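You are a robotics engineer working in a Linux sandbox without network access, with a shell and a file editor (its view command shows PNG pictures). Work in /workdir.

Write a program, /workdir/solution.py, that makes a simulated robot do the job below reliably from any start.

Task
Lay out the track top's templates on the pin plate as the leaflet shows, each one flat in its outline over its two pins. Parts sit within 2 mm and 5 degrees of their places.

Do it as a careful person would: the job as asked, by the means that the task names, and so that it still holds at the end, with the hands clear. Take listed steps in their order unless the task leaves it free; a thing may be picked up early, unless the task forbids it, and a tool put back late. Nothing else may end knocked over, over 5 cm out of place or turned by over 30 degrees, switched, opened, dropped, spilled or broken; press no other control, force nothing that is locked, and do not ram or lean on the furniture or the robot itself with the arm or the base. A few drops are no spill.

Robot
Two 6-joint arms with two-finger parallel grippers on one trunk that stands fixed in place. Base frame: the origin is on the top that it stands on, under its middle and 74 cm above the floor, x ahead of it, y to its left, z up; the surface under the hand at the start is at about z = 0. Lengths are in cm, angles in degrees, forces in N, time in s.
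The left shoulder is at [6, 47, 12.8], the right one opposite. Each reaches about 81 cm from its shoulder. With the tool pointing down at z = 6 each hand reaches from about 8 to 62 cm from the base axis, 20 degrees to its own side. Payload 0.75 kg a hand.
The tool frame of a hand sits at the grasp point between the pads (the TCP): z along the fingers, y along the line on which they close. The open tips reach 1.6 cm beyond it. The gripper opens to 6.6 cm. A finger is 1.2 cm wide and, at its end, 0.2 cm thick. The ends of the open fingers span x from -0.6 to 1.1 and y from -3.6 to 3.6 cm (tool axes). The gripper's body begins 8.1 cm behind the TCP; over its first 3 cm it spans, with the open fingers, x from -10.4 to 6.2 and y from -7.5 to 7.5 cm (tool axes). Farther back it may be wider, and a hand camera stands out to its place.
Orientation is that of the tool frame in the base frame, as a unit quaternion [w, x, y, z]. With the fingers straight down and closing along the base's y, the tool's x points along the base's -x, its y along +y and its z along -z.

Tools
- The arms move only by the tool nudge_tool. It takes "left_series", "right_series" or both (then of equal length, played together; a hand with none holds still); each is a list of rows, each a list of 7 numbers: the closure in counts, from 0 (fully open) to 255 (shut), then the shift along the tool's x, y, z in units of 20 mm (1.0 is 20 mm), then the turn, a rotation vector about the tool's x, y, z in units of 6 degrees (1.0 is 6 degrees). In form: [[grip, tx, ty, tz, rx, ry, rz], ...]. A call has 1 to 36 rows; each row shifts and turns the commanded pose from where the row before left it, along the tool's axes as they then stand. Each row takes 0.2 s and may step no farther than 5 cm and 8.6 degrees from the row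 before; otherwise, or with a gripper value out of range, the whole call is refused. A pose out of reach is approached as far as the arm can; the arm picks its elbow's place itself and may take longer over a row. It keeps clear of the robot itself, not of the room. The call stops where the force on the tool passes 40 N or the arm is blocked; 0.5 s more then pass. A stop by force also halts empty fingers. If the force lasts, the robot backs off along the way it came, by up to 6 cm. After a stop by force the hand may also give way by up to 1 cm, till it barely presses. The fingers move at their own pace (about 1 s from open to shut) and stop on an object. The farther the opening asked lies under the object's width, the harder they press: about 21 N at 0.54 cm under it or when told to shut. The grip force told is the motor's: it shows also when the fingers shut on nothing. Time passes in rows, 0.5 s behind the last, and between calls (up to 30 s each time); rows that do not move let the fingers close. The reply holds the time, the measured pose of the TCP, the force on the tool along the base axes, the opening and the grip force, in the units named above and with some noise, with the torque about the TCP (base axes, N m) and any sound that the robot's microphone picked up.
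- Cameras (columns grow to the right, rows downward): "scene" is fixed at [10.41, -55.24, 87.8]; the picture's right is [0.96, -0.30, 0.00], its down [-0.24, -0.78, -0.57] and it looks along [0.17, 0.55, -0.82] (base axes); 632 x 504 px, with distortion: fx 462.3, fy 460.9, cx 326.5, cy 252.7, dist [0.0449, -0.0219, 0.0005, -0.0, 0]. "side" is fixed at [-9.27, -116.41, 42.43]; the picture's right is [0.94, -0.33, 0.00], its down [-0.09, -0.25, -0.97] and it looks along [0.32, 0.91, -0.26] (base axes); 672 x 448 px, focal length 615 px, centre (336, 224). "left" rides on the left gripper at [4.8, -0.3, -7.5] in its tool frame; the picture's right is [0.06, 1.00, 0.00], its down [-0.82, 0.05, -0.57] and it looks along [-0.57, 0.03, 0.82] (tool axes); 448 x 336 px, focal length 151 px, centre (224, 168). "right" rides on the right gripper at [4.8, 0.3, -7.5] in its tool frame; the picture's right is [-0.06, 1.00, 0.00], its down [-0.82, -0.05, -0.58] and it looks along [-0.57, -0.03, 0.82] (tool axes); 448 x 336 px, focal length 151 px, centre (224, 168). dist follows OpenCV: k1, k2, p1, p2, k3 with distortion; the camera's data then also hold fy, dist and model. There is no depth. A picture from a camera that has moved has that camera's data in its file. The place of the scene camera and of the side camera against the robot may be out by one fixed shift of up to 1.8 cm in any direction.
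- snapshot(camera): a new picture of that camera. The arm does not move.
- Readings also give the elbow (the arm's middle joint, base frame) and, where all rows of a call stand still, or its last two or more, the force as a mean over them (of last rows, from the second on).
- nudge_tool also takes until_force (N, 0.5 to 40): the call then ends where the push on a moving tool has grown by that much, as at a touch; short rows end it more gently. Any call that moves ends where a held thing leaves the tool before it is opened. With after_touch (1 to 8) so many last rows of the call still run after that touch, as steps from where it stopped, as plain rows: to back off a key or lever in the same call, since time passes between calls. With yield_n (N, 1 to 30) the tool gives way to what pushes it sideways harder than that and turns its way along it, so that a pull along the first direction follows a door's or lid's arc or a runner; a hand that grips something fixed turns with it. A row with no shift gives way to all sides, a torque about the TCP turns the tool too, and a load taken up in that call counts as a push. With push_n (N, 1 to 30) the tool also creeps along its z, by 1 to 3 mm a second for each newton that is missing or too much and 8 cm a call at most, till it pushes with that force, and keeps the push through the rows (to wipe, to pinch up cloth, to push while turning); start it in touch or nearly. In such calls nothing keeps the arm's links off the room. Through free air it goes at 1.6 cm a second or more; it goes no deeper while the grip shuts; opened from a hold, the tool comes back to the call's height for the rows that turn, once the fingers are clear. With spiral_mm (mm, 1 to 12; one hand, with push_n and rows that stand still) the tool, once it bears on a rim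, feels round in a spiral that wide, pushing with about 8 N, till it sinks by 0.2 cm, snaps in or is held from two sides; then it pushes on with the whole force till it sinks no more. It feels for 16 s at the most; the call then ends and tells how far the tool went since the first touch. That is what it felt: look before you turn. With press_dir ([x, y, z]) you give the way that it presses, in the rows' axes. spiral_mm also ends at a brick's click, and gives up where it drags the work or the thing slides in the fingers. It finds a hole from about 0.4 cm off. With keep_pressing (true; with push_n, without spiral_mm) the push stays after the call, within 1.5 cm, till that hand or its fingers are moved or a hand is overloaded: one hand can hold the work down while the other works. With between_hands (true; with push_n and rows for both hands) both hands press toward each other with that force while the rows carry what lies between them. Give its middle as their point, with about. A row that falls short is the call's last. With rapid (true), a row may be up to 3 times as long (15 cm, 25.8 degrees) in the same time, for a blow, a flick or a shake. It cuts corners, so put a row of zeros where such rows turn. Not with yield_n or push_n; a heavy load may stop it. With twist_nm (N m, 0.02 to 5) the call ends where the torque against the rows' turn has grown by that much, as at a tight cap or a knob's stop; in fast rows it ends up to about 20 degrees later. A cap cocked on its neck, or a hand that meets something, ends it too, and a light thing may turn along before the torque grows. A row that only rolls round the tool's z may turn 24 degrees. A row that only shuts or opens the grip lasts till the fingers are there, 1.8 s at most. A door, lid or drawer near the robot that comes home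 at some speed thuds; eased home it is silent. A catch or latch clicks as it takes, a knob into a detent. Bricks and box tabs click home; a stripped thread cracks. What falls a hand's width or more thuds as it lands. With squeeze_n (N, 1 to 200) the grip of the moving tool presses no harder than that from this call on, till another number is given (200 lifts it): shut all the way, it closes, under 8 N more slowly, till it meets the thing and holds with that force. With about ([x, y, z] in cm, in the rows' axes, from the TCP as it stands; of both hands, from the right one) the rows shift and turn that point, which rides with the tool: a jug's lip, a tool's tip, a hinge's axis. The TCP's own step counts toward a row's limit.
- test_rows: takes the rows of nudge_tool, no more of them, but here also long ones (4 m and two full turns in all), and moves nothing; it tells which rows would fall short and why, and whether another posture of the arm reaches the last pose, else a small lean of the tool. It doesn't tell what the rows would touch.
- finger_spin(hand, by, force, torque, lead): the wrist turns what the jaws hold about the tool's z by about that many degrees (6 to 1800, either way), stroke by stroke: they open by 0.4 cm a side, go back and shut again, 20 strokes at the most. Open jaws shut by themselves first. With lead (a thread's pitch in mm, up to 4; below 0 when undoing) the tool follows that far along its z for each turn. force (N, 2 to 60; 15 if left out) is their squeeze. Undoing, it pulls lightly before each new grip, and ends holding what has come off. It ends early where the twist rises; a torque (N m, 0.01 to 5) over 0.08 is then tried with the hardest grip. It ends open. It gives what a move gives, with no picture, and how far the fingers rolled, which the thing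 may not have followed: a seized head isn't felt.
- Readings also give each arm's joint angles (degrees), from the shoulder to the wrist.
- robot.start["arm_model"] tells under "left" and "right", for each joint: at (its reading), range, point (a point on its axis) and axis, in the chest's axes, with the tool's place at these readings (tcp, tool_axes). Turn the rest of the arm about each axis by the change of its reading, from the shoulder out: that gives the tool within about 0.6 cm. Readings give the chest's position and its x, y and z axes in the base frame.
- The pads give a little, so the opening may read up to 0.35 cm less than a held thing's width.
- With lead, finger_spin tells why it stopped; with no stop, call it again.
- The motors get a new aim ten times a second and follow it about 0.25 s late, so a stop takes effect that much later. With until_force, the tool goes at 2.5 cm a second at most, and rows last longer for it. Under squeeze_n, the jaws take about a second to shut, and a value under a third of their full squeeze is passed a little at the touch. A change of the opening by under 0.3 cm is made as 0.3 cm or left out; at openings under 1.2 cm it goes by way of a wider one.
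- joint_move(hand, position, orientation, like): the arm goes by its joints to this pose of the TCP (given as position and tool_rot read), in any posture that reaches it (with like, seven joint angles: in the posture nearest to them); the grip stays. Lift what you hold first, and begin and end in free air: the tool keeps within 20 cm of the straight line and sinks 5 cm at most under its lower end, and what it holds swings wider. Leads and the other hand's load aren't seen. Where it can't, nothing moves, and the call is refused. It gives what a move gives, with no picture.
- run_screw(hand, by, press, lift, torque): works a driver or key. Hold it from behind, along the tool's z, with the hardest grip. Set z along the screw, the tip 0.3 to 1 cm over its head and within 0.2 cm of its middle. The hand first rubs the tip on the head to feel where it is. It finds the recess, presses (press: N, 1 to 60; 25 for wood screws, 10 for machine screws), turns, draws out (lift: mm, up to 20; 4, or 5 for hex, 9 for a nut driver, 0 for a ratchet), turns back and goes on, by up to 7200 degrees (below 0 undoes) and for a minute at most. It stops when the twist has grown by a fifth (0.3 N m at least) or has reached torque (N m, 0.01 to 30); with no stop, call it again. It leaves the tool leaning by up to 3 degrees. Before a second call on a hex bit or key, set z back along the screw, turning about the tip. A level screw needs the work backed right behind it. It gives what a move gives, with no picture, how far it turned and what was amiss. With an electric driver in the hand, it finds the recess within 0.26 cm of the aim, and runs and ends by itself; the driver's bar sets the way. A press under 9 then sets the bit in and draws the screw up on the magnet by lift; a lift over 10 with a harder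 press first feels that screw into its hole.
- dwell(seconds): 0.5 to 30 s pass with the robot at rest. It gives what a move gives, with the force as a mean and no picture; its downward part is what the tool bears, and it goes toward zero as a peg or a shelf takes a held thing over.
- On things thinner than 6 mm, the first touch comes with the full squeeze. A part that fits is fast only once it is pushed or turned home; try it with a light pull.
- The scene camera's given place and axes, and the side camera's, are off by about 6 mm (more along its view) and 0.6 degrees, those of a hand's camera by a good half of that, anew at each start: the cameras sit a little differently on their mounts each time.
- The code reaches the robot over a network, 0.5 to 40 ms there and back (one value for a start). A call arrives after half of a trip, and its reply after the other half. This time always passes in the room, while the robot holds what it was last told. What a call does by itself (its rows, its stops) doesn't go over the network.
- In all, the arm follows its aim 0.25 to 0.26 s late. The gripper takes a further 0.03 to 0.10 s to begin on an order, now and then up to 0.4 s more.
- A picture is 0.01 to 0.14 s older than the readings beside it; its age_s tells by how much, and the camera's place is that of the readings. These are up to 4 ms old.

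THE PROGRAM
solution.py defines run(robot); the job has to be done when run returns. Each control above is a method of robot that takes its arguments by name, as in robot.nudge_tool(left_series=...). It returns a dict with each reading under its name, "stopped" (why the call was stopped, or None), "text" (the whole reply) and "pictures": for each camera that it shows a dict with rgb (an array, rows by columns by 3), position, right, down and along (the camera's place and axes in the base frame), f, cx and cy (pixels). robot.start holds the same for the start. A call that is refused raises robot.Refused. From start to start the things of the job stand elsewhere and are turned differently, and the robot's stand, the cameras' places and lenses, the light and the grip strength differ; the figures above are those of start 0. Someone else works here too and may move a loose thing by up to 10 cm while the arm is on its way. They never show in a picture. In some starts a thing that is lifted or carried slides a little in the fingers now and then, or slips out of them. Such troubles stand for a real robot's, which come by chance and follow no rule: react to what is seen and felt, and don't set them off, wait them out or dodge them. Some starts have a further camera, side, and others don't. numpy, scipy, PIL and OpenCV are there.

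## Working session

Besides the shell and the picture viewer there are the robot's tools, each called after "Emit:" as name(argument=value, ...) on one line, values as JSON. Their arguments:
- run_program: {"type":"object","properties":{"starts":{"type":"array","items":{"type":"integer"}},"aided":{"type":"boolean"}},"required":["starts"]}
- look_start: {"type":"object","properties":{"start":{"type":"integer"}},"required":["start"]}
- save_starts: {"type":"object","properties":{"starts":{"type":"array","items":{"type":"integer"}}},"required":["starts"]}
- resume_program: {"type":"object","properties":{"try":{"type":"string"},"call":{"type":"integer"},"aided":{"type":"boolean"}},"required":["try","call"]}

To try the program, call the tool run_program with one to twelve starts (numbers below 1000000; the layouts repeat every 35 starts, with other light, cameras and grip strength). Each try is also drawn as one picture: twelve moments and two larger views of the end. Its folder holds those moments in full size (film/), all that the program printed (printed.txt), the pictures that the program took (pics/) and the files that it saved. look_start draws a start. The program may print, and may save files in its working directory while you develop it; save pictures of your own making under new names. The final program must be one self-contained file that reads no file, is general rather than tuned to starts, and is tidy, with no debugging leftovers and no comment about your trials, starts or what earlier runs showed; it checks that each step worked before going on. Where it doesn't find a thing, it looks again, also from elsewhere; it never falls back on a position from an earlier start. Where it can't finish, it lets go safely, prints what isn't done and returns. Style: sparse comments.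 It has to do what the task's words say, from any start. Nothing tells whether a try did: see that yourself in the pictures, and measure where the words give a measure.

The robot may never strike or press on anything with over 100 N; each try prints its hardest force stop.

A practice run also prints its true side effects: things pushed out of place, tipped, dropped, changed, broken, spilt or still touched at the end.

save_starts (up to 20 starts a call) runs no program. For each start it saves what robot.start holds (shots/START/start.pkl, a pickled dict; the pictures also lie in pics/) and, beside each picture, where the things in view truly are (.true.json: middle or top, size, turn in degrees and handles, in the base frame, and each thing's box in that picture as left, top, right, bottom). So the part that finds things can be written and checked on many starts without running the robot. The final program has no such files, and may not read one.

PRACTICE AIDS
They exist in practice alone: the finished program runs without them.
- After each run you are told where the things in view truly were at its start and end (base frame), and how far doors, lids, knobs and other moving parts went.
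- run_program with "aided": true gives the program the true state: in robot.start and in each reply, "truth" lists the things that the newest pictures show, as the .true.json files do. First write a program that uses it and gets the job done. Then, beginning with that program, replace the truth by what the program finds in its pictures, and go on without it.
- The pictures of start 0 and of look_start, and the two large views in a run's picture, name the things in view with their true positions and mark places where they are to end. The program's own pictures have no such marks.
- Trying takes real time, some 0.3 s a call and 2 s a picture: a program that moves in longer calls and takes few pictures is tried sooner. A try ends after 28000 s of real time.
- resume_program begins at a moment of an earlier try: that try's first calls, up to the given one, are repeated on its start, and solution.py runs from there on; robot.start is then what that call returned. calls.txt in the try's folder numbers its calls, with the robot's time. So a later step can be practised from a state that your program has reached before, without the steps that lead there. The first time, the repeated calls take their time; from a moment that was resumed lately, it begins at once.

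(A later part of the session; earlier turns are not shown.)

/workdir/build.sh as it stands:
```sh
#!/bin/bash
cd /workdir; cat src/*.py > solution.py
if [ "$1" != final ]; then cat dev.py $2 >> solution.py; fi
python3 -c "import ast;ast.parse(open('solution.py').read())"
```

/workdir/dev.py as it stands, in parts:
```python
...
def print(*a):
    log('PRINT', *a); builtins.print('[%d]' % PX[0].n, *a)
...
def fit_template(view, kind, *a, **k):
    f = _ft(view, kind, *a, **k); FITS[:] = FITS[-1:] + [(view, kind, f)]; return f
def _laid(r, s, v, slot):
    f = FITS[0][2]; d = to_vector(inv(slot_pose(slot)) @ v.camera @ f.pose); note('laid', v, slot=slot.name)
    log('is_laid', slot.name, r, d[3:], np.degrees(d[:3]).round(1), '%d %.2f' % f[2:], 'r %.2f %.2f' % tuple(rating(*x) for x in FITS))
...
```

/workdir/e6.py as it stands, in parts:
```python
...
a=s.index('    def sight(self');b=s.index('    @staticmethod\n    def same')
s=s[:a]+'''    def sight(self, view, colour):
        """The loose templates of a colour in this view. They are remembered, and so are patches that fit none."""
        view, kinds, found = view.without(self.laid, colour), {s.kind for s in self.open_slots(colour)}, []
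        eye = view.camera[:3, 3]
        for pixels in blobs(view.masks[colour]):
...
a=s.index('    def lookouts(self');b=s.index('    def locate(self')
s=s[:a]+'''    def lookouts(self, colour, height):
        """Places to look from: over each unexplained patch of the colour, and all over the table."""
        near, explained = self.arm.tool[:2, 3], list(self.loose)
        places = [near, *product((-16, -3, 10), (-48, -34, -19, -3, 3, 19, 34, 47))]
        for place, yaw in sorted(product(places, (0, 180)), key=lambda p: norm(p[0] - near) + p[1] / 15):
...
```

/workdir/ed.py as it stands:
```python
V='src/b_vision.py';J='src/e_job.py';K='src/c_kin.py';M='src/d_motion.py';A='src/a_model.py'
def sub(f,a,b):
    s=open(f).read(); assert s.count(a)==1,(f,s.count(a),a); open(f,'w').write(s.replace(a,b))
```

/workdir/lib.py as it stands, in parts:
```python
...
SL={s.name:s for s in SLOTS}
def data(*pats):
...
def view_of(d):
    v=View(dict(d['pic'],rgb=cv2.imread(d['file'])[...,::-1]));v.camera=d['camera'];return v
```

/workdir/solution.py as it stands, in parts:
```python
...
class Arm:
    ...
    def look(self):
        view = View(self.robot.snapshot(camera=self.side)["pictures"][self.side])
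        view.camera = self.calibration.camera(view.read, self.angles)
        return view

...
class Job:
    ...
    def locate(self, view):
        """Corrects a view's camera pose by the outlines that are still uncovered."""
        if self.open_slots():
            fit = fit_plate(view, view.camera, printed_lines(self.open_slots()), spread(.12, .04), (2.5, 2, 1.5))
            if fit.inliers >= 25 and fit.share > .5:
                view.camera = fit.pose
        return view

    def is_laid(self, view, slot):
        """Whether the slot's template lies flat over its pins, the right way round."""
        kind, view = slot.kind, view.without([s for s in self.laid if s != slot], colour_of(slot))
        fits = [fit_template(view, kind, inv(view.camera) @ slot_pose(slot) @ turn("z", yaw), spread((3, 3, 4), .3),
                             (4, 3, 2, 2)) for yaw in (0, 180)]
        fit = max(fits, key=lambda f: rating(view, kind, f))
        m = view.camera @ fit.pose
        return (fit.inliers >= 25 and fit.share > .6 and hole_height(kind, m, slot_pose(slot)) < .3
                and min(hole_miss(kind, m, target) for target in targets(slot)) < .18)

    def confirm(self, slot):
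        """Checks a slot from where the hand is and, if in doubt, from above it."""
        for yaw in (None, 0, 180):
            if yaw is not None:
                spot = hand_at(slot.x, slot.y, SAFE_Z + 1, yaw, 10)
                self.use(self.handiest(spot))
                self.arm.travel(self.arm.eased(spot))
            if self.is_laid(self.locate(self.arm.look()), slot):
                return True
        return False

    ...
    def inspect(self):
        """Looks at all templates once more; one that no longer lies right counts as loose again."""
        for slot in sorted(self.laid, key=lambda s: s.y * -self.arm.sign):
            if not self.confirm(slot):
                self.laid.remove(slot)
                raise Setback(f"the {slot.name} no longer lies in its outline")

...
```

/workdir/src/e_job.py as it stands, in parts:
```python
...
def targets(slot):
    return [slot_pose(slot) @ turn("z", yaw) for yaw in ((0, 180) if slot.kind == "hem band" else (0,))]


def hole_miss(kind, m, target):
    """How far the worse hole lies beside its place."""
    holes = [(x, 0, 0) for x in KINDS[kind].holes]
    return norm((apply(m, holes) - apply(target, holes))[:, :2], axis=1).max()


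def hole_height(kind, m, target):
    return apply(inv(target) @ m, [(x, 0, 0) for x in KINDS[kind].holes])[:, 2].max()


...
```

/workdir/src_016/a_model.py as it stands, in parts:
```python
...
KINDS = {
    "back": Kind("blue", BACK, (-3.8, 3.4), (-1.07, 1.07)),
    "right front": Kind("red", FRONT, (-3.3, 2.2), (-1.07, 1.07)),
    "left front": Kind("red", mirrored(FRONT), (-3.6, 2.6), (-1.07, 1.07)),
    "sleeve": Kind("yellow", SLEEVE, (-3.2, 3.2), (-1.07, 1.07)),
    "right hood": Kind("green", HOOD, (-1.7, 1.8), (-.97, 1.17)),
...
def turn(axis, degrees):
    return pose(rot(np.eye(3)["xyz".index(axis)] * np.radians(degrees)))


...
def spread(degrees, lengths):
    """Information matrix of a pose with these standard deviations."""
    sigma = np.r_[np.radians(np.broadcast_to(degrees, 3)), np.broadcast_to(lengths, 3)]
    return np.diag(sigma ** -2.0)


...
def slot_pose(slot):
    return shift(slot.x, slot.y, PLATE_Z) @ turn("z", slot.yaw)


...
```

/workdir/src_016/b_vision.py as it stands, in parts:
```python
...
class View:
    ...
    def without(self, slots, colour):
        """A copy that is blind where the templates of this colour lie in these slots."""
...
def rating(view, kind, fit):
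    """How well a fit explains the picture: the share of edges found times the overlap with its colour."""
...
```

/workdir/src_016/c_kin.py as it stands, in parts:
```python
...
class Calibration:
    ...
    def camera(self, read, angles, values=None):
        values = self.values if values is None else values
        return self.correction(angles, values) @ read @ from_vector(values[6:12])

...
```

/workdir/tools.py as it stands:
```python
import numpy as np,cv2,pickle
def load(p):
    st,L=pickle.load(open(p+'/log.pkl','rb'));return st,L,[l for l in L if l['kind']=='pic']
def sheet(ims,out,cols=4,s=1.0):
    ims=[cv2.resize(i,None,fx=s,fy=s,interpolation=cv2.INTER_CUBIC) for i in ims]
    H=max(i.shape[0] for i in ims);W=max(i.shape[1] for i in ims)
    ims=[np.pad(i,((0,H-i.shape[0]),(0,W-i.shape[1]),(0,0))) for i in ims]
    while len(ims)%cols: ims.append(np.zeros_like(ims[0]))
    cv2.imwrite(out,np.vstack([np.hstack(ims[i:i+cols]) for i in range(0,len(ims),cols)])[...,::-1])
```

```bash
cd /workdir && grep "aim\|push\|lineup\|seated\|plan" runs/018_start118/log.txt | sed 's/slid.*fit/fit/' | cut -c1-110 | sed -n '1,200p' | awk '/plan/{print substr($0,1,34) substr($0,index($0,"->"))} !/plan/{print}' | sed -n '28,125p'
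```

```text
[138 185s]   push 0.21 [-0.04  0.07  0.43] h 0.44 [2.9, -2.0, 3.5]
[139 186s]   push -0.10 [-0.04  0.07 -0.04] h -0.03 [1.2, -1.7, 14.9]
[139 186s] seated [-0.01  0.05 -0.03] F [1.2, -1.7, 14.9]
[143 190s] plan sleeve [15.84 15.4-> 0.88 left gyaw 180 lean 20 inner sleeve
[157 204s]   lineup
[158 204s]   aim z 3.43 at [-0.22  0.34] [2.4 1.  0.2] miss 0.42 fit 71 0.97 0.85
[160 205s]   aim z 2.26 at [-0.09 -0.07] [-0.1  0.1 -0. ] miss 0.11 fit 71 0.95 0.83
[162 206s]   aim z 1.47 at [-0.02 -0.09] [-0.3 -0.1 -0.1] miss 0.10 fit 71 0.99 0.85
[164 207s]   aim z 1.41 at [0.05 0.06] [ 0.2  0.1 -0.1] miss 0.08 fit 71 0.97 0.84
[166 208s]   aim z 1.16 at [-0.01  0.06] [ 0.1 -0.2  0. ] miss 0.06 fit 71 0.99 0.85
[167 210s]   push 0.23 [-0.03  0.15  0.74] h 0.74 [-2.2, 3.0, 1.8]
[168 210s]   push -0.20 [-0.02  0.07  0.13] h 0.13 [-3.9, 8.1, 0.5]
[169 211s]   push -0.10 [ 0.03 -0.03  0.13] h 0.14 [-0.7, -1.0, -2.5]
[169 211s] seated [0.05 0.02 0.1 ] F [-0.7, -1.0, -2.5]
[173 214s] plan sleeve [ -8.9  -36-> 0.47 right gyaw 0 lean 10 outer sleeve
[186 236s]   lineup
[187 236s]   aim z 3.36 at [0.49 0.53] [ 2.8 -1.9  0.3] miss 0.73 fit 58 1.00 0.88
[189 237s]   aim z 2.15 at [0.04 0.38] [ 0.  -0.3 -0.4] miss 0.41 fit 59 0.97 0.85
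[191 238s]   aim z 1.53 at [0.07 0.13] [ 0.1 -0.1 -0.3] miss 0.16 fit 60 0.98 0.85
[193 239s]   aim z 1.34 at [-0.05 -0.06] [-0.1  0.1  0.3] miss 0.09 fit 60 1.00 0.86
[195 240s]   aim z 1.35 at [-0.06 -0.08] [-0.1  0.2  0.2] miss 0.11 fit 59 0.97 0.85
[197 242s]   aim z 1.34 at [-0.05 -0.07] [-0.1  0.1  0.3] miss 0.10 fit 60 0.98 0.85
[199 242s]   aim z 1.37 at [-0.03 -0.11] [ 0.   0.2 -0.3] miss 0.13 fit 60 0.98 0.85
[201 244s]   aim z 1.30 at [ 0.08 -0.04] [-0.2 -0.2 -0.4] miss 0.10 fit 59 0.98 0.86
[203 245s]   aim z 1.27 at [-0.04  0.09] [ 0.1  0.1 -0.1] miss 0.10 fit 60 0.98 0.86
[204 246s]   push 0.23 [0.07 0.08 0.5 ] h 0.50 [1.2, 2.8, 3.7]
[205 247s]   push -0.21 [0.09 0.08 0.04] h 0.05 [1.2, 2.9, 3.7]
[206 248s]   push -0.10 [ 0.   -0.   -0.08] h -0.08 [-2.1, -2.5, 15.3]
[206 248s] seated [-0.04 -0.   -0.09] F [-2.1, -2.5, 15.3]
[210 251s] plan left hood [  5.25 -> 1.72 right gyaw 180 lean 0 REST [-14
[228 279s] plan left hood [-14.  --> 0.00 left gyaw 0 lean 0 left hood
[241 303s]   lineup
[242 303s]   aim z 3.69 at [-0.39  0.51] [ 3.6  0.9 -0.1] miss 0.64 fit 51 1.00 0.89
[244 304s]   aim z 2.71 at [-0.04 -0.07] [ 0.1  0.1 -0.1] miss 0.08 fit 50 1.00 0.89
[246 305s]   aim z 1.84 at [-0.01  0.03] [-0.1  0.   0.1] miss 0.04 fit 51 1.00 0.90
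[247 306s]   push 0.23 [-0.03  0.08  0.27] h 0.29 [0.0, -1.8, 2.7]
[248 307s]   push -0.10 [ 0.04 -0.02  0.03] h 0.03 [-0.6, 0.7, 5.9]
[248 307s] seated [0.09 0.02 0.04] F [-0.6, 0.7, 5.9]
[252 310s] plan right hood [ 8.88 -> 0.10 left gyaw 0 lean 0 right hood
[264 326s]   lineup
[265 326s]   aim z 3.63 at [-0.09  0.22] [ 3.1  1.4 -0. ] miss 0.24 fit 42 1.00 0.89
[267 328s]   aim z 2.51 at [ 0.12 -0.22] [ 0.  -0.1  0. ] miss 0.25 fit 43 1.00 0.90
[269 328s]   aim z 1.76 at [-0.08  0.03] [-0.2  0.1  0. ] miss 0.08 fit 42 0.98 0.89
[271 330s]   aim z 1.38 at [0.09 0.04] [-0.  -0.2 -0.1] miss 0.10 fit 43 1.00 0.92
[273 331s]   aim z 1.44 at [-0.   -0.06] [ 0.  -0.1  0.2] miss 0.06 fit 42 0.95 0.87
[274 332s]   push 0.24 [-0.05  0.02  0.3 ] h 0.31 [-1.9, 4.8, -0.2]
[275 333s]   push -0.10 [ 0.04 -0.04  0.01] h 0.01 [-1.0, -1.1, 8.7]
[275 333s] seated [ 0.09 -0.02  0.  ] F [-1.0, -1.1, 8.7]
[279 337s] plan pocket [11.64 27.1-> 0.00 left gyaw 0 lean 0 first pocket
[291 351s]   lineup
[292 351s]   aim z 3.56 at [-0.09  0.59] [3.3 1.3 0.4] miss 0.60 fit 27 0.93 0.75
[294 352s]   aim z 1.89 at [0.05 0.02] [-0.2 -0.1 -0.3] miss 0.05 fit 27 0.96 0.78
[296 354s]   aim z 1.71 at [ 0.08 -0.05] [-0.1 -0.1  0.1] miss 0.10 fit 27 0.96 0.79
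[298 354s]   aim z 1.68 at [ 0.09 -0.07] [-0.2 -0.1  0.1] miss 0.11 fit 27 0.93 0.77
[300 356s]   aim z 1.67 at [ 0.04 -0.09] [-0.2 -0.1  0.2] miss 0.10 fit 26 0.90 0.74
[302 357s]   aim z 1.57 at [-0.08 -0.09] [-0.1  0.2 -0.1] miss 0.12 fit 27 0.96 0.79
[304 358s]   aim z 1.46 at [-0.    0.02] [ 0.2  0.  -0.1] miss 0.02 fit 25 0.86 0.73
[305 359s]   push 0.24 [-0.02  0.05  0.43] h 0.44 [0.3, 1.4, 2.9]
[306 360s]   push -0.10 [ 0.   -0.03  0.09] h 0.09 [0.7, -0.5, 1.8]
[306 360s] seated [0.04 0.03 0.08] F [0.7, -0.5, 1.8]
[310 362s] plan pocket [ 11.77 -36-> 0.01 right gyaw 0 lean 0 second pocket
[323 382s]   lineup
[324 382s]   aim z 3.35 at [-0.05 -0.34] [-3.   1.   0.2] miss 0.34 fit 23 1.00 0.78
[326 384s]   aim z 2.26 at [0.12 0.16] [-0.2 -0.  -0.1] miss 0.20 fit 24 1.00 0.79
[328 385s]   aim z 2.13 at [0.14 0.15] [ 0.  -0.1 -0.1] miss 0.21 fit 24 1.00 0.81
[330 386s]   aim z 1.13 at [-0.05 -0.16] [ 0.3 -0.1 -0.2] miss 0.18 fit 29 1.00 0.81
[332 387s]   aim z 1.26 at [-0.18 -0.1 ] [0.  0.  0.2] miss 0.21 fit 26 0.90 0.72
[334 388s]   aim z 1.51 at [-0.14 -0.02] [-0.2  0.1  0.1] miss 0.15 fit 25 0.96 0.78
[336 389s]   aim z 1.58 at [0.01 0.19] [0.  0.1 0.1] miss 0.19 fit 25 1.00 0.81
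[338 390s]   aim z 0.96 at [-0.09 -0.08] [ 0.1  0.  -0.1] miss 0.12 fit 28 0.97 0.77
[340 391s]   aim z 1.19 at [-0.02 -0.17] [-0.2  0.2 -0.2] miss 0.17 fit 28 0.97 0.81
[342 392s]   aim z 1.28 at [ 0.1  -0.12] [-0.2 -0.1  0. ] miss 0.15 fit 26 0.90 0.72
[344 393s]   aim z 1.40 at [0.07 0.05] [-0.1 -0.1  0.3] miss 0.09 fit 25 0.96 0.81
[345 394s]   push 0.24 [0.04 0.21 0.74] h 0.74 [-2.6, -6.0, 3.5]
[346 395s]   push -0.20 [0.04 0.22 0.72] h 0.72 [-1.9, -2.5, 9.9]
[347 396s]   push 2.92 [-0.02  0.15  3.1 ] h 3.10 [-0.5, -1.1, -3.1]
[347 396s]   lineup
[348 396s]   aim z 3.12 at [-0.17 -0.19] [-2.3  0.6  0.1] miss 0.26 fit 25 1.00 0.78
[350 397s]   aim z 2.83 at [0.07 0.03] [-0.1  0.2 -0.2] miss 0.08 fit 24 1.00 0.78
[352 398s]   aim z 1.95 at [-0.08 -0.03] [0.4 0.1 0.1] miss 0.09 fit 25 1.00 0.82
[354 399s]   aim z 1.28 at [-0.02 -0.14] [-0.2  0.   0.1] miss 0.15 fit 27 0.96 0.76
[356 400s]   aim z 1.26 at [ 0.06 -0.05] [-0.2  0.   0.1] miss 0.09 fit 25 0.96 0.79
[358 401s]   aim z 1.39 at [0.09 0.02] [ 0.  -0.  -0.3] miss 0.10 fit 26 1.00 0.80
[360 402s]   aim z 1.61 at [0.01 0.05] [-0.1  0.  -0.2] miss 0.05 fit 26 1.00 0.79
[361 403s]   push 0.24 [-0.04 -0.03  0.18] h 0.18 [1.6, 1.7, 2.1]
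[362 404s]   push -0.10 [-0.06  0.03 -0.14] h -0.14 [1.6, 0.8, 10.2]
[362 404s] seated [-0.04  0.03 -0.15] F [1.6, 0.8, 10.2]
[366 407s] plan hem band [17.89 -8-> 2.48 right gyaw -90 lean 10 REST [  6.  
[385 438s] plan hem band [  6.  -2-> 0.00 right gyaw 0 lean 0 hem band
[397 452s]   lineup
[398 452s]   aim z 3.47 at [-0.51  0.17] [ 0.9  2.7 -0.4] miss 0.54 fit 69 0.97 0.89
[400 453s]   aim z 2.09 at [0.12 0.02] [-0.1 -0.1  0.2] miss 0.13 fit 75 0.95 0.88
[402 454s]   aim z 1.79 at [-0.14 -0.02] [0.2 0.1 0.2] miss 0.15 fit 79 0.99 0.92
[404 455s]   aim z 1.50 at [-0.05 -0.05] [0.2 0.1 0.3] miss 0.09 fit 79 0.98 0.91
[406 456s]   aim z 1.37 at [ 0.12 -0.  ] [-0.2 -0.3 -0.2] miss 0.12 fit 74 0.97 0.90
[408 457s]   aim z 1.31 at [-0.04  0.06] [ 0.1  0.1 -0.1] miss 0.08 fit 81 1.00 0.93
[409 458s]   push 0.21 [-0.06  0.03  0.32] h 0.35 [1.5, 1.5, 2.6]
[410 459s]   push -0.10 [ 0.05 -0.01 -0.02] h -0.02 [0.5, -0.2, 2.4]
```

```bash
cd /workdir && ./build.sh final && cp solution.py final_019.py && rm -rf src_019 && cp -r src src_019 && grep -c "development\|pickle\|truth" solution.py
```

```text
0
```

Emit:
run_program(starts=[1050,1053,1055,1057,1058,1059,1060,1061,1062,1063,1064,1067])

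```text
start 1050: the program ran to its end; ended at 463 s after 384 calls; force stops 0; side effects: none; picture: runs/019_start1050/film.png
truly, at the start (base frame, cm): back template middle [26.7, 25.2, 1.9], turned 99.0 degrees; left front template middle [26.1, -28.5, 1.9], turned 93.0 degrees; right front template middle [23.2, 40.5, 1.7], turned 31.0 degrees; sleeve template middle [45.8, 21.6, 1.9], turned -72.0 degrees; sleeve template middle [20.7, -37.1, 1.9], turned 158.0 degrees; left hood template middle [39.0, -21.8, 1.9], turned -80.0 degrees; right hood template middle [38.1, 39.7, 1.9], turned 64.0 degrees; pocket template middle [47.1, 35.5, 1.9], turned 33.0 degrees; pocket template middle [42.0, -34.3, 1.9], turned 162.0 degrees; collar template middle [50.4, -30.0, 1.9], turned 85.0 degrees; hem band template middle [47.5, -9.1, 1.9], turned 1.0 degrees; pin plate middle [31.0, 0.5, 1.9], turned -90.0 degrees; lay plan board middle [36.2, 0.5, 0.5], turned -90.0 degrees; lay plan leaflet middle [63.9, 0.7, 13.3], turned -91.0 degrees
truly, at the end (base frame, cm): back template middle [34.8, 6.6, 3.1], turned -90.0 degrees; left front template middle [34.8, 12.7, 3.1], turned -90.0 degrees; right front template middle [34.9, 0.5, 3.1], turned -90.0 degrees; sleeve template middle [34.8, -4.8, 3.1], turned -90.0 degrees; sleeve template middle [34.8, -10.1, 3.1], turned 90.0 degrees; left hood template middle [26.5, 12.2, 3.1], turned -90.0 degrees; right hood template middle [26.5, 7.3, 3.1], turned -90.0 degrees; pocket template middle [27.6, 2.5, 3.1], turned -90.0 degrees; pocket template middle [27.6, -1.5, 3.1], turned -90.0 degrees; collar template middle [28.0, -8.7, 3.1], turned 180.0 degrees; hem band template middle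 [24.0, -1.2, 3.1], turned 0.0 degrees; ribbon reel middle [36.7, -71.0, 1.0], turned -75.0 degrees
All templates lie in their outlines.

start 1053: the program ran to its end; ended at 532 s after 452 calls; force stops 0; side effects: none; picture: runs/019_start1053/film.png
truly, at the start (base frame, cm): back template middle [18.8, 23.2, 1.7], turned 159.0 degrees; left front template middle [24.5, -20.2, 1.9], turned -68.0 degrees; right front template middle [20.7, 36.8, 1.9], turned 40.0 degrees; sleeve template middle [38.8, 22.7, 1.9], turned 30.0 degrees; sleeve template middle [24.9, -39.1, 1.8], turned -22.0 degrees; left hood template middle [47.2, -14.4, 1.9], turned 36.0 degrees; right hood template middle [44.8, 40.4, 1.7], turned -16.0 degrees; pocket template middle [36.5, 34.6, 1.9], turned 94.0 degrees; pocket template middle [42.5, -22.1, 1.9], turned 96.0 degrees; collar template middle [46.5, -29.8, 1.9], turned 131.0 degrees; hem band template middle [49.1, 0.0, 1.9], turned -175.0 degrees; pin plate middle [31.0, 0.5, 1.9], turned -90.0 degrees; lay plan board middle [36.2, 0.5, 0.5], turned -90.0 degrees; lay plan leaflet middle [64.6, -0.6, 13.3], turned -88.0 degrees
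truly, at the end (base frame, cm): back template middle [34.8, 6.6, 3.1], turned -90.0 degrees; left front template middle [34.8, 12.7, 3.1], turned -90.0 degrees; right front template middle [34.8, 0.4, 3.1], turned -90.0 degrees; sleeve template middle [34.8, -4.8, 3.1], turned -90.0 degrees; sleeve template middle [34.8, -10.1, 3.1], turned 90.0 degrees; left hood template middle [26.5, 12.2, 3.1], turned -90.0 degrees; right hood template middle [26.4, 7.3, 3.1], turned -90.0 degrees; pocket template middle [27.6, 2.5, 3.1], turned -91.0 degrees; pocket template middle [27.6, -1.5, 3.1], turned -90.0 degrees; collar template middle [28.0, -8.7, 3.1], turned 180.0 degrees; hem band template middle [24.0, -1.2, 3.1], turned -180.0 degrees; ribbon reel middle [36.7, -71.0, 1.0], turned -75.0 degrees
the collar has moved
the collar is not where it was
All templates lie in their outlines.

start 1055: the program ran to its end; ended at 453 s after 381 calls; force stops 0; side effects: none; picture: runs/019_start1055/film.png
truly, at the start (base frame, cm): back template middle [24.2, 24.7, 1.9], turned 43.0 degrees; left front template middle [31.2, -30.7, 1.9], turned -178.0 degrees; right front template middle [26.9, 38.5, 1.9], turned -75.0 degrees; sleeve template middle [46.4, 17.4, 1.9], turned -9.0 degrees; sleeve template middle [18.2, -31.4, 1.6], turned 175.0 degrees; left hood template middle [40.2, -21.0, 1.9], turned 55.0 degrees; right hood template middle [41.2, 35.0, 1.9], turned 75.0 degrees; pocket template middle [53.3, 37.7, 1.6], turned -165.0 degrees; pocket template middle [40.3, -33.5, 1.9], turned 171.0 degrees; collar template middle [49.8, -25.9, 1.9], turned 108.0 degrees; hem band template middle [44.4, -4.5, 1.9], turned 1.0 degrees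; pin plate middle [31.0, 0.5, 1.9], turned -90.0 degrees; lay plan board middle [36.2, 0.5, 0.5], turned -90.0 degrees; lay plan leaflet middle [63.7, 0.5, 13.3], turned -90.0 degrees
truly, at the end (base frame, cm): back template middle [34.7, 6.5, 3.1], turned -90.0 degrees; left front template middle [34.7, 12.6, 3.1], turned -90.0 degrees; right front template middle [34.8, 0.4, 3.1], turned -90.0 degrees; sleeve template middle [34.7, -4.9, 3.1], turned -90.0 degrees; sleeve template middle [34.8, -10.2, 3.1], turned 90.0 degrees; left hood template middle [26.4, 12.1, 3.1], turned -90.0 degrees; right hood template middle [26.4, 7.2, 3.1], turned -90.0 degrees; pocket template middle [27.5, 2.4, 3.1], turned -89.0 degrees; pocket template middle [27.6, -1.6, 3.1], turned -90.0 degrees; collar template middle [28.0, -8.8, 3.1], turned 180.0 degrees; hem band template middle [24.0, -1.3, 3.1], turned 0.0 degrees; ribbon reel middle [36.7, -71.0, 1.0], turned -75.0 degrees
All templates lie in their outlines.

start 1057: the program ran to its end; ended at 438 s after 366 calls; force stops 0; side effects: none; picture: runs/019_start1057/film.png
truly, at the start (base frame, cm): back template middle [21.7, 25.2, 1.9], turned 175.0 degrees; left front template middle [30.3, -22.0, 1.9], turned 45.0 degrees; right front template middle [20.8, 38.4, 1.9], turned 178.0 degrees; sleeve template middle [48.4, 19.0, 1.9], turned 1.0 degrees; sleeve template middle [18.5, -33.6, 1.6], turned 134.0 degrees; left hood template middle [46.2, 1.7, 1.9], turned -170.0 degrees; right hood template middle [47.2, 38.4, 1.9], turned 47.0 degrees; pocket template middle [39.7, 40.6, 1.6], turned -157.0 degrees; pocket template middle [50.5, -27.1, 1.9], turned -130.0 degrees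; collar template middle [34.9, -38.5, 1.9], turned -31.0 degrees; hem band template middle [46.2, -8.4, 1.9], turned 17.0 degrees; pin plate middle [31.0, 0.5, 1.9], turned -90.0 degrees; lay plan board middle [36.2, 0.5, 0.5], turned -90.0 degrees; lay plan leaflet middle [63.7, 0.5, 13.3], turned -90.0 degrees
truly, at the end (base frame, cm): back template middle [34.8, 6.6, 3.1], turned -90.0 degrees; left front template middle [34.8, 12.7, 3.1], turned -90.0 degrees; right front template middle [34.7, 0.5, 3.1], turned -90.0 degrees; sleeve template middle [34.8, -4.8, 3.1], turned -90.0 degrees; sleeve template middle [34.8, -10.1, 3.1], turned 90.0 degrees; left hood template middle [26.4, 12.2, 3.1], turned -90.0 degrees; right hood template middle [26.5, 7.3, 3.1], turned -90.0 degrees; pocket template middle [27.6, 2.5, 3.1], turned -90.0 degrees; pocket template middle [27.6, -1.5, 3.1], turned -90.0 degrees; collar template middle [28.0, -8.7, 3.1], turned -180.0 degrees; hem band template middle [24.0, -1.2, 3.1], turned -180.0 degrees; ribbon reel middle [36.7, -71.0, 1.0], turned -75.0 degrees
All templates lie in their outlines.

start 1058: the program ran to its end; ended at 502 s after 421 calls; force stops 0; side effects: none; picture: runs/019_start1058/film.png
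truly, at the start (base frame, cm): back template middle [20.9, 25.5, 1.9], turned -80.0 degrees; left front template middle [30.2, -27.0, 1.9], turned -18.0 degrees; right front template middle [23.8, 40.9, 1.7], turned -10.0 degrees; sleeve template middle [48.1, 20.9, 1.9], turned 149.0 degrees; sleeve template middle [18.8, -35.7, 1.7], turned -52.0 degrees; left hood template middle [38.5, -19.8, 1.9], turned -92.0 degrees; right hood template middle [32.1, 28.2, 1.9], turned -84.0 degrees; pocket template middle [49.5, 36.6, 1.9], turned 118.0 degrees; pocket template middle [49.5, -22.3, 1.9], turned 92.0 degrees; collar template middle [45.0, -34.2, 1.9], turned -27.0 degrees; hem band template middle [47.3, -8.4, 1.9], turned -169.0 degrees; pin plate middle [31.0, 0.5, 1.9], turned -90.0 degrees; lay plan board middle [36.2, 0.5, 0.5], turned -90.0 degrees; lay plan leaflet middle [63.7, 0.5, 13.3], turned -90.0 degrees
truly, at the end (base frame, cm): back template middle [34.8, 6.6, 3.1], turned -90.0 degrees; left front template middle [34.9, 12.6, 3.1], turned -90.0 degrees; right front template middle [34.8, 0.4, 3.1], turned -90.0 degrees; sleeve template middle [34.8, -4.9, 3.1], turned -90.0 degrees; sleeve template middle [34.9, -10.1, 3.1], turned 90.0 degrees; left hood template middle [26.5, 12.2, 3.1], turned -90.0 degrees; right hood template middle [26.4, 7.3, 3.1], turned -90.0 degrees; pocket template middle [27.6, 2.5, 3.1], turned -90.0 degrees; pocket template middle [27.6, -1.6, 3.1], turned -90.0 degrees; collar template middle [28.0, -8.7, 3.1], turned 180.0 degrees; hem band template middle [24.0, -1.3, 3.1], turned 180.0 degrees; ribbon reel middle [36.7, -71.0, 1.0], turned -75.0 degrees
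All templates lie in their outlines.

start 1059: the program ran to its end; ended at 485 s after 379 calls; force stops 0; side effects: none; picture: runs/019_start1059/film.png
truly, at the start (base frame, cm): back template middle [24.2, 26.4, 1.9], turned 94.0 degrees; left front template middle [28.7, -20.1, 1.9], turned 80.0 degrees; right front template middle [19.2, 36.8, 1.7], turned 100.0 degrees; sleeve template middle [38.4, 21.5, 1.9], turned 107.0 degrees; sleeve template middle [27.8, -36.8, 1.9], turned -99.0 degrees; left hood template middle [39.0, -21.8, 1.9], turned -80.0 degrees; right hood template middle [38.1, 30.2, 1.9], turned -105.0 degrees; pocket template middle [46.5, 30.6, 1.9], turned -12.0 degrees; pocket template middle [38.4, -31.0, 1.9], turned -110.0 degrees; collar template middle [46.8, -33.4, 1.9], turned -50.0 degrees; hem band template middle [47.8, -19.9, 1.9], turned -146.0 degrees; pin plate middle [31.0, 0.5, 1.9], turned -90.0 degrees; lay plan board middle [36.2, 0.5, 0.5], turned -90.0 degrees; lay plan leaflet middle [63.9, 3.4, 13.3], turned -89.0 degrees
truly, at the end (base frame, cm): back template middle [34.8, 6.6, 3.1], turned -90.0 degrees; left front template middle [34.8, 12.7, 3.1], turned -90.0 degrees; right front template middle [34.8, 0.5, 3.1], turned -90.0 degrees; sleeve template middle [34.8, -4.9, 3.1], turned -90.0 degrees; sleeve template middle [34.8, -10.1, 3.1], turned 89.0 degrees; left hood template middle [26.5, 12.1, 3.1], turned -90.0 degrees; right hood template middle [26.4, 7.3, 3.1], turned -90.0 degrees; pocket template middle [27.6, 2.5, 3.1], turned -89.0 degrees; pocket template middle [27.6, -1.5, 3.1], turned -91.0 degrees; collar template middle [27.9, -8.7, 3.1], turned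 -180.0 degrees; hem band template middle [24.0, -1.2, 3.1], turned 0.0 degrees; ribbon reel middle [36.7, -71.0, 1.0], turned -75.0 degrees
All templates lie in their outlines.

start 1060: the program ran to its end; ended at 475 s after 399 calls; force stops 0; side effects: none; picture: runs/019_start1060/film.png
truly, at the start (base frame, cm): back template middle [21.3, 23.8, 1.9], turned -102.0 degrees; left front template middle [30.4, -18.8, 1.9], turned -101.0 degrees; right front template middle [18.7, 36.1, 1.6], turned 33.0 degrees; sleeve template middle [41.0, 22.7, 1.9], turned -98.0 degrees; sleeve template middle [21.7, -35.5, 1.9], turned -96.0 degrees; left hood template middle [49.1, -11.7, 1.9], turned 127.0 degrees; right hood template middle [37.8, 31.5, 1.9], turned 136.0 degrees; pocket template middle [47.1, 38.0, 1.9], turned 11.0 degrees; pocket template middle [42.8, -37.7, 1.9], turned 31.0 degrees; collar template middle [51.0, -33.7, 1.9], turned -68.0 degrees; hem band template middle [48.2, 12.4, 1.9], turned -33.0 degrees; pin plate middle [31.0, 0.5, 1.9], turned -90.0 degrees; lay plan board middle [36.2, 0.5, 0.5], turned -90.0 degrees; lay plan leaflet middle [63.7, 0.5, 13.3], turned -90.0 degrees
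truly, at the end (base frame, cm): back template middle [34.8, 6.5, 3.1], turned -90.0 degrees; left front template middle [34.8, 12.6, 3.1], turned -90.0 degrees; right front template middle [34.8, 0.4, 3.1], turned -90.0 degrees; sleeve template middle [34.8, -4.8, 3.1], turned -90.0 degrees; sleeve template middle [34.8, -10.1, 3.1], turned 90.0 degrees; left hood template middle [26.4, 12.2, 3.1], turned -91.0 degrees; right hood template middle [26.5, 7.2, 3.1], turned -90.0 degrees; pocket template middle [27.6, 2.5, 3.1], turned -90.0 degrees; pocket template middle [27.6, -1.5, 3.1], turned -90.0 degrees; collar template middle [27.9, -8.7, 3.1], turned -180.0 degrees; hem band template middle [24.0, -1.2, 3.1], turned 180.0 degrees; ribbon reel middle [36.7, -71.0, 1.0], turned -75.0 degrees
All templates lie in their outlines.

start 1061: the program ran to its end; ended at 478 s after 392 calls; force stops 0; side effects: none; picture: runs/019_start1061/film.png
truly, at the start (base frame, cm): back template middle [21.0, 25.1, 1.9], turned -3.0 degrees; left front template middle [22.2, -20.7, 1.9], turned -95.0 degrees; right front template middle [19.8, 38.7, 1.9], turned 36.0 degrees; sleeve template middle [36.0, 22.7, 1.9], turned -98.0 degrees; sleeve template middle [19.0, -29.4, 1.9], turned 63.0 degrees; left hood template middle [34.0, -21.8, 1.9], turned -80.0 degrees; right hood template middle [34.9, 39.0, 1.9], turned 27.0 degrees; pocket template middle [43.4, 39.5, 1.9], turned 119.0 degrees; pocket template middle [37.6, -30.6, 1.9], turned 99.0 degrees; collar template middle [39.9, -35.9, 1.9], turned -100.0 degrees; hem band template middle [44.8, 15.5, 1.9], turned 171.0 degrees; lay plan board middle [31.2, 0.5, 0.5], turned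 -90.0 degrees; pin plate middle [26.0, 0.5, 1.9], turned -90.0 degrees; lay plan leaflet middle [58.7, 0.5, 13.3], turned -90.0 degrees
truly, at the end (base frame, cm): back template middle [29.8, 6.6, 3.1], turned -90.0 degrees; left front template middle [29.8, 12.7, 3.1], turned -90.0 degrees; right front template middle [29.8, 0.5, 3.1], turned -90.0 degrees; sleeve template middle [29.9, -4.8, 3.1], turned -90.0 degrees; sleeve template middle [29.8, -10.1, 3.1], turned 90.0 degrees; left hood template middle [21.5, 12.2, 3.1], turned -90.0 degrees; right hood template middle [21.5, 7.3, 3.1], turned -90.0 degrees; pocket template middle [22.6, 2.5, 3.1], turned -90.0 degrees; pocket template middle [22.6, -1.5, 3.1], turned -90.0 degrees; collar template middle [23.0, -8.7, 3.1], turned -180.0 degrees; hem band template middle [19.0, -1.1, 3.1], turned -180.0 degrees; ribbon reel middle [31.7, -71.0, 1.0], turned -75.0 degrees
All templates lie in their outlines.

start 1062: the program ran to its end; ended at 501 s after 415 calls; force stops 0; side effects: none; picture: runs/019_start1062/film.png
truly, at the start (base frame, cm): back template middle [16.6, 24.3, 1.5], turned 64.0 degrees; left front template middle [17.7, -20.8, 1.6], turned -86.0 degrees; right front template middle [27.1, 37.6, 1.9], turned -87.0 degrees; sleeve template middle [44.5, 22.2, 1.9], turned -70.0 degrees; sleeve template middle [29.7, -21.0, 1.9], turned -19.0 degrees; left hood template middle [40.2, -19.8, 1.9], turned -31.0 degrees; right hood template middle [42.3, 37.7, 1.9], turned 63.0 degrees; pocket template middle [51.8, 33.1, 1.9], turned 35.0 degrees; pocket template middle [49.9, -30.8, 1.9], turned 63.0 degrees; collar template middle [42.5, -39.8, 1.4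], turned -91.0 degrees; hem band template middle [51.1, -9.3, 1.9], turned -177.0 degrees; pin plate middle [31.0, 0.5, 1.9], turned -90.0 degrees; lay plan board middle [36.2, 0.5, 0.5], turned -90.0 degrees; lay plan leaflet middle [64.2, 2.3, 13.3], turned -89.0 degrees
truly, at the end (base frame, cm): back template middle [34.8, 6.6, 3.1], turned -90.0 degrees; left front template middle [34.8, 12.6, 3.1], turned -90.0 degrees; right front template middle [34.8, 0.5, 3.1], turned -90.0 degrees; sleeve template middle [34.8, -4.9, 3.1], turned -90.0 degrees; sleeve template middle [34.8, -10.2, 3.1], turned 90.0 degrees; left hood template middle [26.4, 12.2, 3.1], turned -90.0 degrees; right hood template middle [26.4, 7.3, 3.1], turned -90.0 degrees; pocket template middle [27.6, 2.5, 3.1], turned -90.0 degrees; pocket template middle [27.6, -1.5, 3.1], turned -90.0 degrees; collar template middle [28.0, -8.7, 3.1], turned 180.0 degrees; hem band template middle [24.0, -1.2, 3.1], turned -180.0 degrees; ribbon reel middle [36.7, -71.0, 1.0], turned -75.0 degrees
All templates lie in their outlines.

start 1063: the program ran to its end; ended at 506 s after 435 calls; force stops 0; side effects: none; picture: runs/019_start1063/film.png
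truly, at the start (base frame, cm): back template middle [27.4, 24.0, 1.9], turned -84.0 degrees; left front template middle [18.9, -26.1, 1.5], turned 1.0 degrees; right front template middle [27.3, 32.3, 1.9], turned 97.0 degrees; sleeve template middle [46.8, 15.9, 1.9], turned -86.0 degrees; sleeve template middle [22.2, -36.1, 1.9], turned -90.0 degrees; left hood template middle [36.3, -20.4, 1.9], turned 29.0 degrees; right hood template middle [39.8, 40.6, 1.7], turned -28.0 degrees; pocket template middle [42.6, 27.8, 1.9], turned -35.0 degrees; pocket template middle [42.8, -35.7, 1.9], turned -57.0 degrees; collar template middle [53.4, -30.3, 1.4], turned -180.0 degrees; hem band template middle [48.9, -8.1, 1.9], turned 15.0 degrees; pin plate middle [31.0, 0.5, 1.9], turned -90.0 degrees; lay plan board middle [36.2, 0.5, 0.5], turned -90.0 degrees; lay plan leaflet middle [63.7, 0.5, 13.3], turned -90.0 degrees
truly, at the end (base frame, cm): back template middle [34.8, 6.6, 3.1], turned -90.0 degrees; left front template middle [34.8, 12.7, 3.1], turned -90.0 degrees; right front template middle [34.8, 0.5, 3.1], turned -90.0 degrees; sleeve template middle [34.8, -4.8, 3.1], turned -90.0 degrees; sleeve template middle [34.8, -10.1, 3.1], turned 90.0 degrees; left hood template middle [26.5, 12.2, 3.1], turned -90.0 degrees; right hood template middle [26.5, 7.3, 3.1], turned -90.0 degrees; pocket template middle [27.6, 2.5, 3.1], turned -91.0 degrees; pocket template middle [27.6, -1.5, 3.1], turned -90.0 degrees; collar template middle [27.9, -8.7, 3.1], turned 180.0 degrees; hem band template middle [24.0, -1.2, 3.1], turned 0.0 degrees; ribbon reel middle [36.7, -71.0, 1.0], turned -75.0 degrees
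All templates lie in their outlines.

start 1064: the program ran to its end; ended at 531 s after 423 calls; force stops 0; side effects: none; picture: runs/019_start1064/film.png
truly, at the start (base frame, cm): back template middle [24.6, 26.2, 1.9], turned 69.0 degrees; left front template middle [20.0, -20.1, 1.9], turned 106.0 degrees; right front template middle [27.3, 39.2, 1.9], turned 16.0 degrees; sleeve template middle [41.0, 22.7, 1.9], turned -98.0 degrees; sleeve template middle [22.2, -35.4, 1.9], turned -133.0 degrees; left hood template middle [39.0, -21.8, 1.9], turned -80.0 degrees; right hood template middle [39.7, 33.1, 1.9], turned -102.0 degrees; pocket template middle [49.0, 36.6, 1.9], turned 6.0 degrees; pocket template middle [33.7, -35.2, 1.9], turned 83.0 degrees; collar template middle [49.4, -22.1, 1.9], turned -28.0 degrees; hem band template middle [46.0, -4.4, 1.9], turned -1.0 degrees; pin plate middle [31.0, 0.5, 1.9], turned -90.0 degrees; lay plan board middle [36.2, 0.5, 0.5], turned -90.0 degrees; lay plan leaflet middle [64.4, 2.6, 13.3], turned -90.0 degrees
truly, at the end (base frame, cm): back template middle [34.8, 6.6, 3.1], turned -90.0 degrees; left front template middle [34.8, 12.7, 3.1], turned -90.0 degrees; right front template middle [34.8, 0.5, 3.1], turned -90.0 degrees; sleeve template middle [34.8, -4.8, 3.1], turned -90.0 degrees; sleeve template middle [34.8, -10.1, 3.1], turned 90.0 degrees; left hood template middle [26.5, 12.1, 3.1], turned -90.0 degrees; right hood template middle [26.5, 7.3, 3.1], turned -90.0 degrees; pocket template middle [27.6, 2.4, 3.1], turned -90.0 degrees; pocket template middle [27.6, -1.5, 3.1], turned -90.0 degrees; collar template middle [28.0, -8.7, 3.1], turned 180.0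 degrees; hem band template middle [24.0, -1.2, 3.1], turned 0.0 degrees; ribbon reel middle [36.7, -71.0, 1.0], turned -75.0 degrees
the left hood is not where it was
All templates lie in their outlines.

start 1067: the program ran to its end; ended at 495 s after 424 calls; force stops 0; side effects: none; picture: runs/019_start1067/film.png
truly, at the start (base frame, cm): back template middle [24.3, 24.7, 1.9], turned -66.0 degrees; left front template middle [27.2, -20.7, 1.9], turned -95.0 degrees; right front template middle [23.1, 36.4, 1.9], turned -60.0 degrees; sleeve template middle [43.6, 22.7, 1.9], turned -62.0 degrees; sleeve template middle [25.0, -34.3, 1.9], turned 145.0 degrees; left hood template middle [46.5, -12.6, 1.9], turned 121.0 degrees; right hood template middle [39.9, 38.9, 1.9], turned 4.0 degrees; pocket template middle [32.7, 40.8, 1.6], turned -148.0 degrees; pocket template middle [39.9, -39.3, 1.7], turned -101.0 degrees; collar template middle [44.7, -27.8, 1.9], turned -72.0 degrees; hem band template middle [47.7, 8.0, 1.9], turned -14.0 degrees; pin plate middle [31.0, 0.5, 1.9], turned -90.0 degrees; lay plan board middle [36.2, 0.5, 0.5], turned -90.0 degrees; lay plan leaflet middle [64.2, 1.9, 13.3], turned -88.0 degrees
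truly, at the end (base frame, cm): back template middle [34.8, 6.6, 3.1], turned -90.0 degrees; left front template middle [34.8, 12.7, 3.1], turned -90.0 degrees; right front template middle [34.8, 0.5, 3.1], turned -90.0 degrees; sleeve template middle [34.8, -4.8, 3.1], turned -90.0 degrees; sleeve template middle [34.8, -10.1, 3.1], turned 90.0 degrees; left hood template middle [26.5, 12.2, 3.1], turned -90.0 degrees; right hood template middle [26.5, 7.3, 3.1], turned -91.0 degrees; pocket template middle [27.6, 2.5, 3.1], turned -90.0 degrees; pocket template middle [27.6, -1.5, 3.1], turned -90.0 degrees; collar template middle [27.9, -8.7, 3.1], turned -180.0 degrees; hem band template middle [24.0, -1.2, 3.1], turned 0.0 degrees; ribbon reel middle [36.7, -71.0, 1.0], turned -75.0 degrees
All templates lie in their outlines.
```

```bash
cd /workdir && python3 - <<'E'
import pickle,glob,collections
n=0
for d in sorted(glob.glob('runs/*')):
    try: R=pickle.load(open(d+'/rec.pkl','rb'))
    except Exception: continue
    S=collections.defaultdict(list)
    for r in R:
        if isinstance(r[2],dict):
            for t in r[2].get('truth') or []:
                if 'template' not in t['name']:
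                    v=(*t['centre'],t['yaw'])
                    if v not in S[t['name']]: S[t['name']].append(v)
    n+=bool(S)
    ch={k:v for k,v in S.items() if len(v)>1}
    if ch: print(d,ch)
print(n)
E
python3 - <<'E'
import cv2,glob
from tools import sheet
f=sorted(glob.glob('/workdir/runs/019_start1055/pics/*.png'),key=lambda x:int(x.split('/')[-1].split('_')[0]))
ims=[cv2.resize(cv2.imread(x)[...,::-1],None,fx=2,fy=2,interpolation=cv2.INTER_CUBIC) for x in (f[-1],f[-8])]
sheet(ims,'/workdir/v/a.png',2,1)
E
```

```text
runs/010_start11 {'centring insert': [(14.3, -21.0, -28.6, -90.0), (14.3, -29.5, -28.6, -90.0)], 'foam pad': [(22.6, -23.0, -30.1, -90.0), (22.6, -32.0, -30.1, -90.0), (31.3, -23.0, -30.1, -90.0)]}
runs/010_start4 {'centring insert': [(11.8, -21.0, -28.6, -90.0), (11.8, -29.5, -28.6, -90.0)]}
runs/012_start17 {'pin plate': [(31.0, 0.5, 1.9, -90.0), (31.0, 0.6, 1.9, -90.0), (31.1, 0.6, 1.9, -90.0)], 'lay plan board': [(36.2, 0.5, 0.5, -90.0), (36.2, 0.6, 0.5, -90.0), (36.3, 0.6, 0.5, -90.0)]}
runs/012_start22 {'centring insert': [(11.8, -21.0, -28.6, -90.0), (11.8, -29.5, -28.6, -90.0)], 'foam pad': [(27.6, -32.0, -30.1, -90.0), (36.3, -32.0, -30.1, -90.0)]}
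runs/014_start25 {'centring insert': [(11.8, -21.0, -28.6, -90.0), (11.8, -29.5, -28.6, -90.0)]}
runs/017_start111 {'centring insert': [(19.3, -29.5, -28.6, -90.0), (11.8, -29.5, -28.6, -90.0)]}
runs/018_start111 {'centring insert': [(19.3, -29.5, -28.6, -90.0), (11.8, -29.5, -28.6, -90.0)]}
runs/018_start146 {'foam pad': [(27.6, -32.0, -30.1, -90.0), (36.3, -32.0, -30.1, -90.0)]}
47
```

View /workdir/v/a.png

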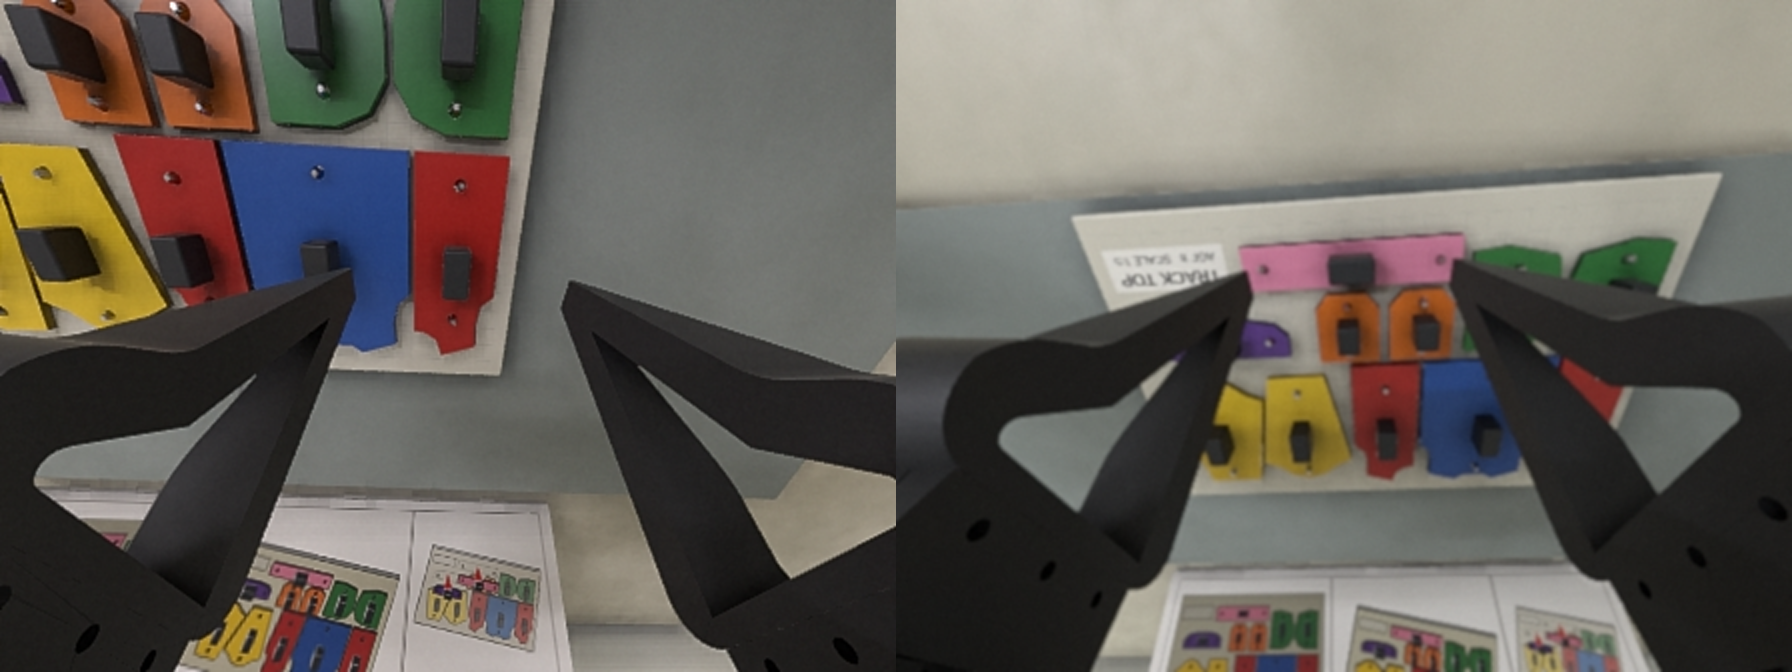

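```bash
cd /workdir && cat > t33.py <<'E'
from lib import *
rows=[]
for d in data('015_','017_','018_','013_','014_'):
    if d['tag']!='laid': continue
    slot=SL[d['slot']];kind=slot.kind
    T=[t for t in d['truth'] or [] if t['name']==kind+' template']
    if not T: continue
    P=(26,.5) if int(d['run'].split('start')[1])%35 in(11,23,24,26,31) else (31,.5)
    t=min(T,key=lambda t:norm(np.array(t['centre'][:2])-P-(slot.x,slot.y)))
    ok=norm(np.array(t['centre'][:2])-P-(slot.x,slot.y))<.25 and abs(t['centre'][2]-3.1)<.05 and t['tilt']<2
    v=view_of(d).without([SL[n] for n in d['laid'] if n!=slot.name],KINDS[kind].colour)
    fits=[fit_template(v,kind,inv(v.camera)@slot_pose(slot)@turn('z',y),spread((3,3,4),.3),(4,3,2,2)) for y in(0,180)]
    f=max(fits,key=lambda f:rating(v,kind,f));m=v.camera@f.pose
    rows.append((ok,len(d['laid'])==11,f.inliers>=25 and f.share>.6,hole_height(kind,m,slot_pose(slot)),min(hole_miss(kind,m,x) for x in targets(slot)),norm(v.camera[:2,3]-(slot.x,slot.y))))
X=np.array(rows,float);pickle.dump(X,open('laidstat.pkl','wb'))
for name,k in(('true, with outlines',(X[:,0]==1)&(X[:,1]==0)),('true, final',(X[:,0]==1)&(X[:,1]==1))):
  for near in(1,0):
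    Y=X[k&((X[:,5]<9)==near)];G=Y[Y[:,2]==1]
    print(name,'near' if near else 'far',len(Y),len(G),'h',np.percentile(G[:,3],[50,90,99,100]),'miss',np.percentile(G[:,4],[50,90,99,100]))
Y=X[(X[:,0]==0)&(X[:,2]==1)];print('not laid',len(Y));print(Y[np.argsort(Y[:,3])][:10,3:])
E
python3 t33.py
```

```text
true, with outlines near 231 231 h [0.05 0.16 0.27 0.35] miss [0.05 0.08 0.12 0.16]
true, with outlines far 1 1 h [0.44 0.44 0.44 0.44] miss [0.2 0.2 0.2 0.2]
true, final near 177 168 h [0.08 0.25 0.43 0.47] miss [0.07 0.13 0.19 0.22]
true, final far 99 90 h [0.16 0.4  0.46 0.51] miss [0.12 0.22 0.31 0.39]
not laid 33
[[0.09 0.85 3.39]
 [0.54 0.69 3.44]
 [0.55 0.76 3.4 ]
 [0.55 0.69 3.5 ]
 [0.59 0.45 3.59]
 [0.61 0.75 3.4 ]
 [0.62 0.19 3.27]
 [0.63 0.3  3.38]
 [0.63 0.15 3.47]
 [0.64 0.69 3.13]]
```

```bash
cd /workdir && cat > e7.py <<'E'
from ed import *
sub(J,'def is_laid(self, view, slot):','def is_laid(self, view, slot, slack):')
sub(J,'''hole_height(kind, m, slot_pose(slot)) < .3
                and min(hole_miss(kind, m, target) for target in targets(slot)) < .18)''','''hole_height(kind, m, slot_pose(slot)) < .3 + slack
                and min(hole_miss(kind, m, target) for target in targets(slot)) < .18 + slack)''')
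sub(J,'def confirm(self, slot):','def confirm(self, slot, slack=0.0):')
sub(J,'self.is_laid(self.locate(self.arm.look()), slot):','self.is_laid(self.locate(self.arm.look()), slot, slack):')
sub(J,'''        """Looks at all templates once more; one that no longer lies right counts as loose again."""
''','''        """Looks at all templates once more; with no outline free, the camera's pose is less sure."""
''')
sub(J,'''            if not self.confirm(slot):
                self.laid.remove''','''            if not self.confirm(slot, slack=.12):
                self.laid.remove''')
E
python3 e7.py; sed -i 's/def _laid(r, s, v, slot):/def _laid(r, s, v, slot, *a):/' dev.py; ./build.sh final; awk 'length>120' solution.py; diff final_019.py solution.py | grep -c '^>' ; cp solution.py final_020.py
```

```text
7
```

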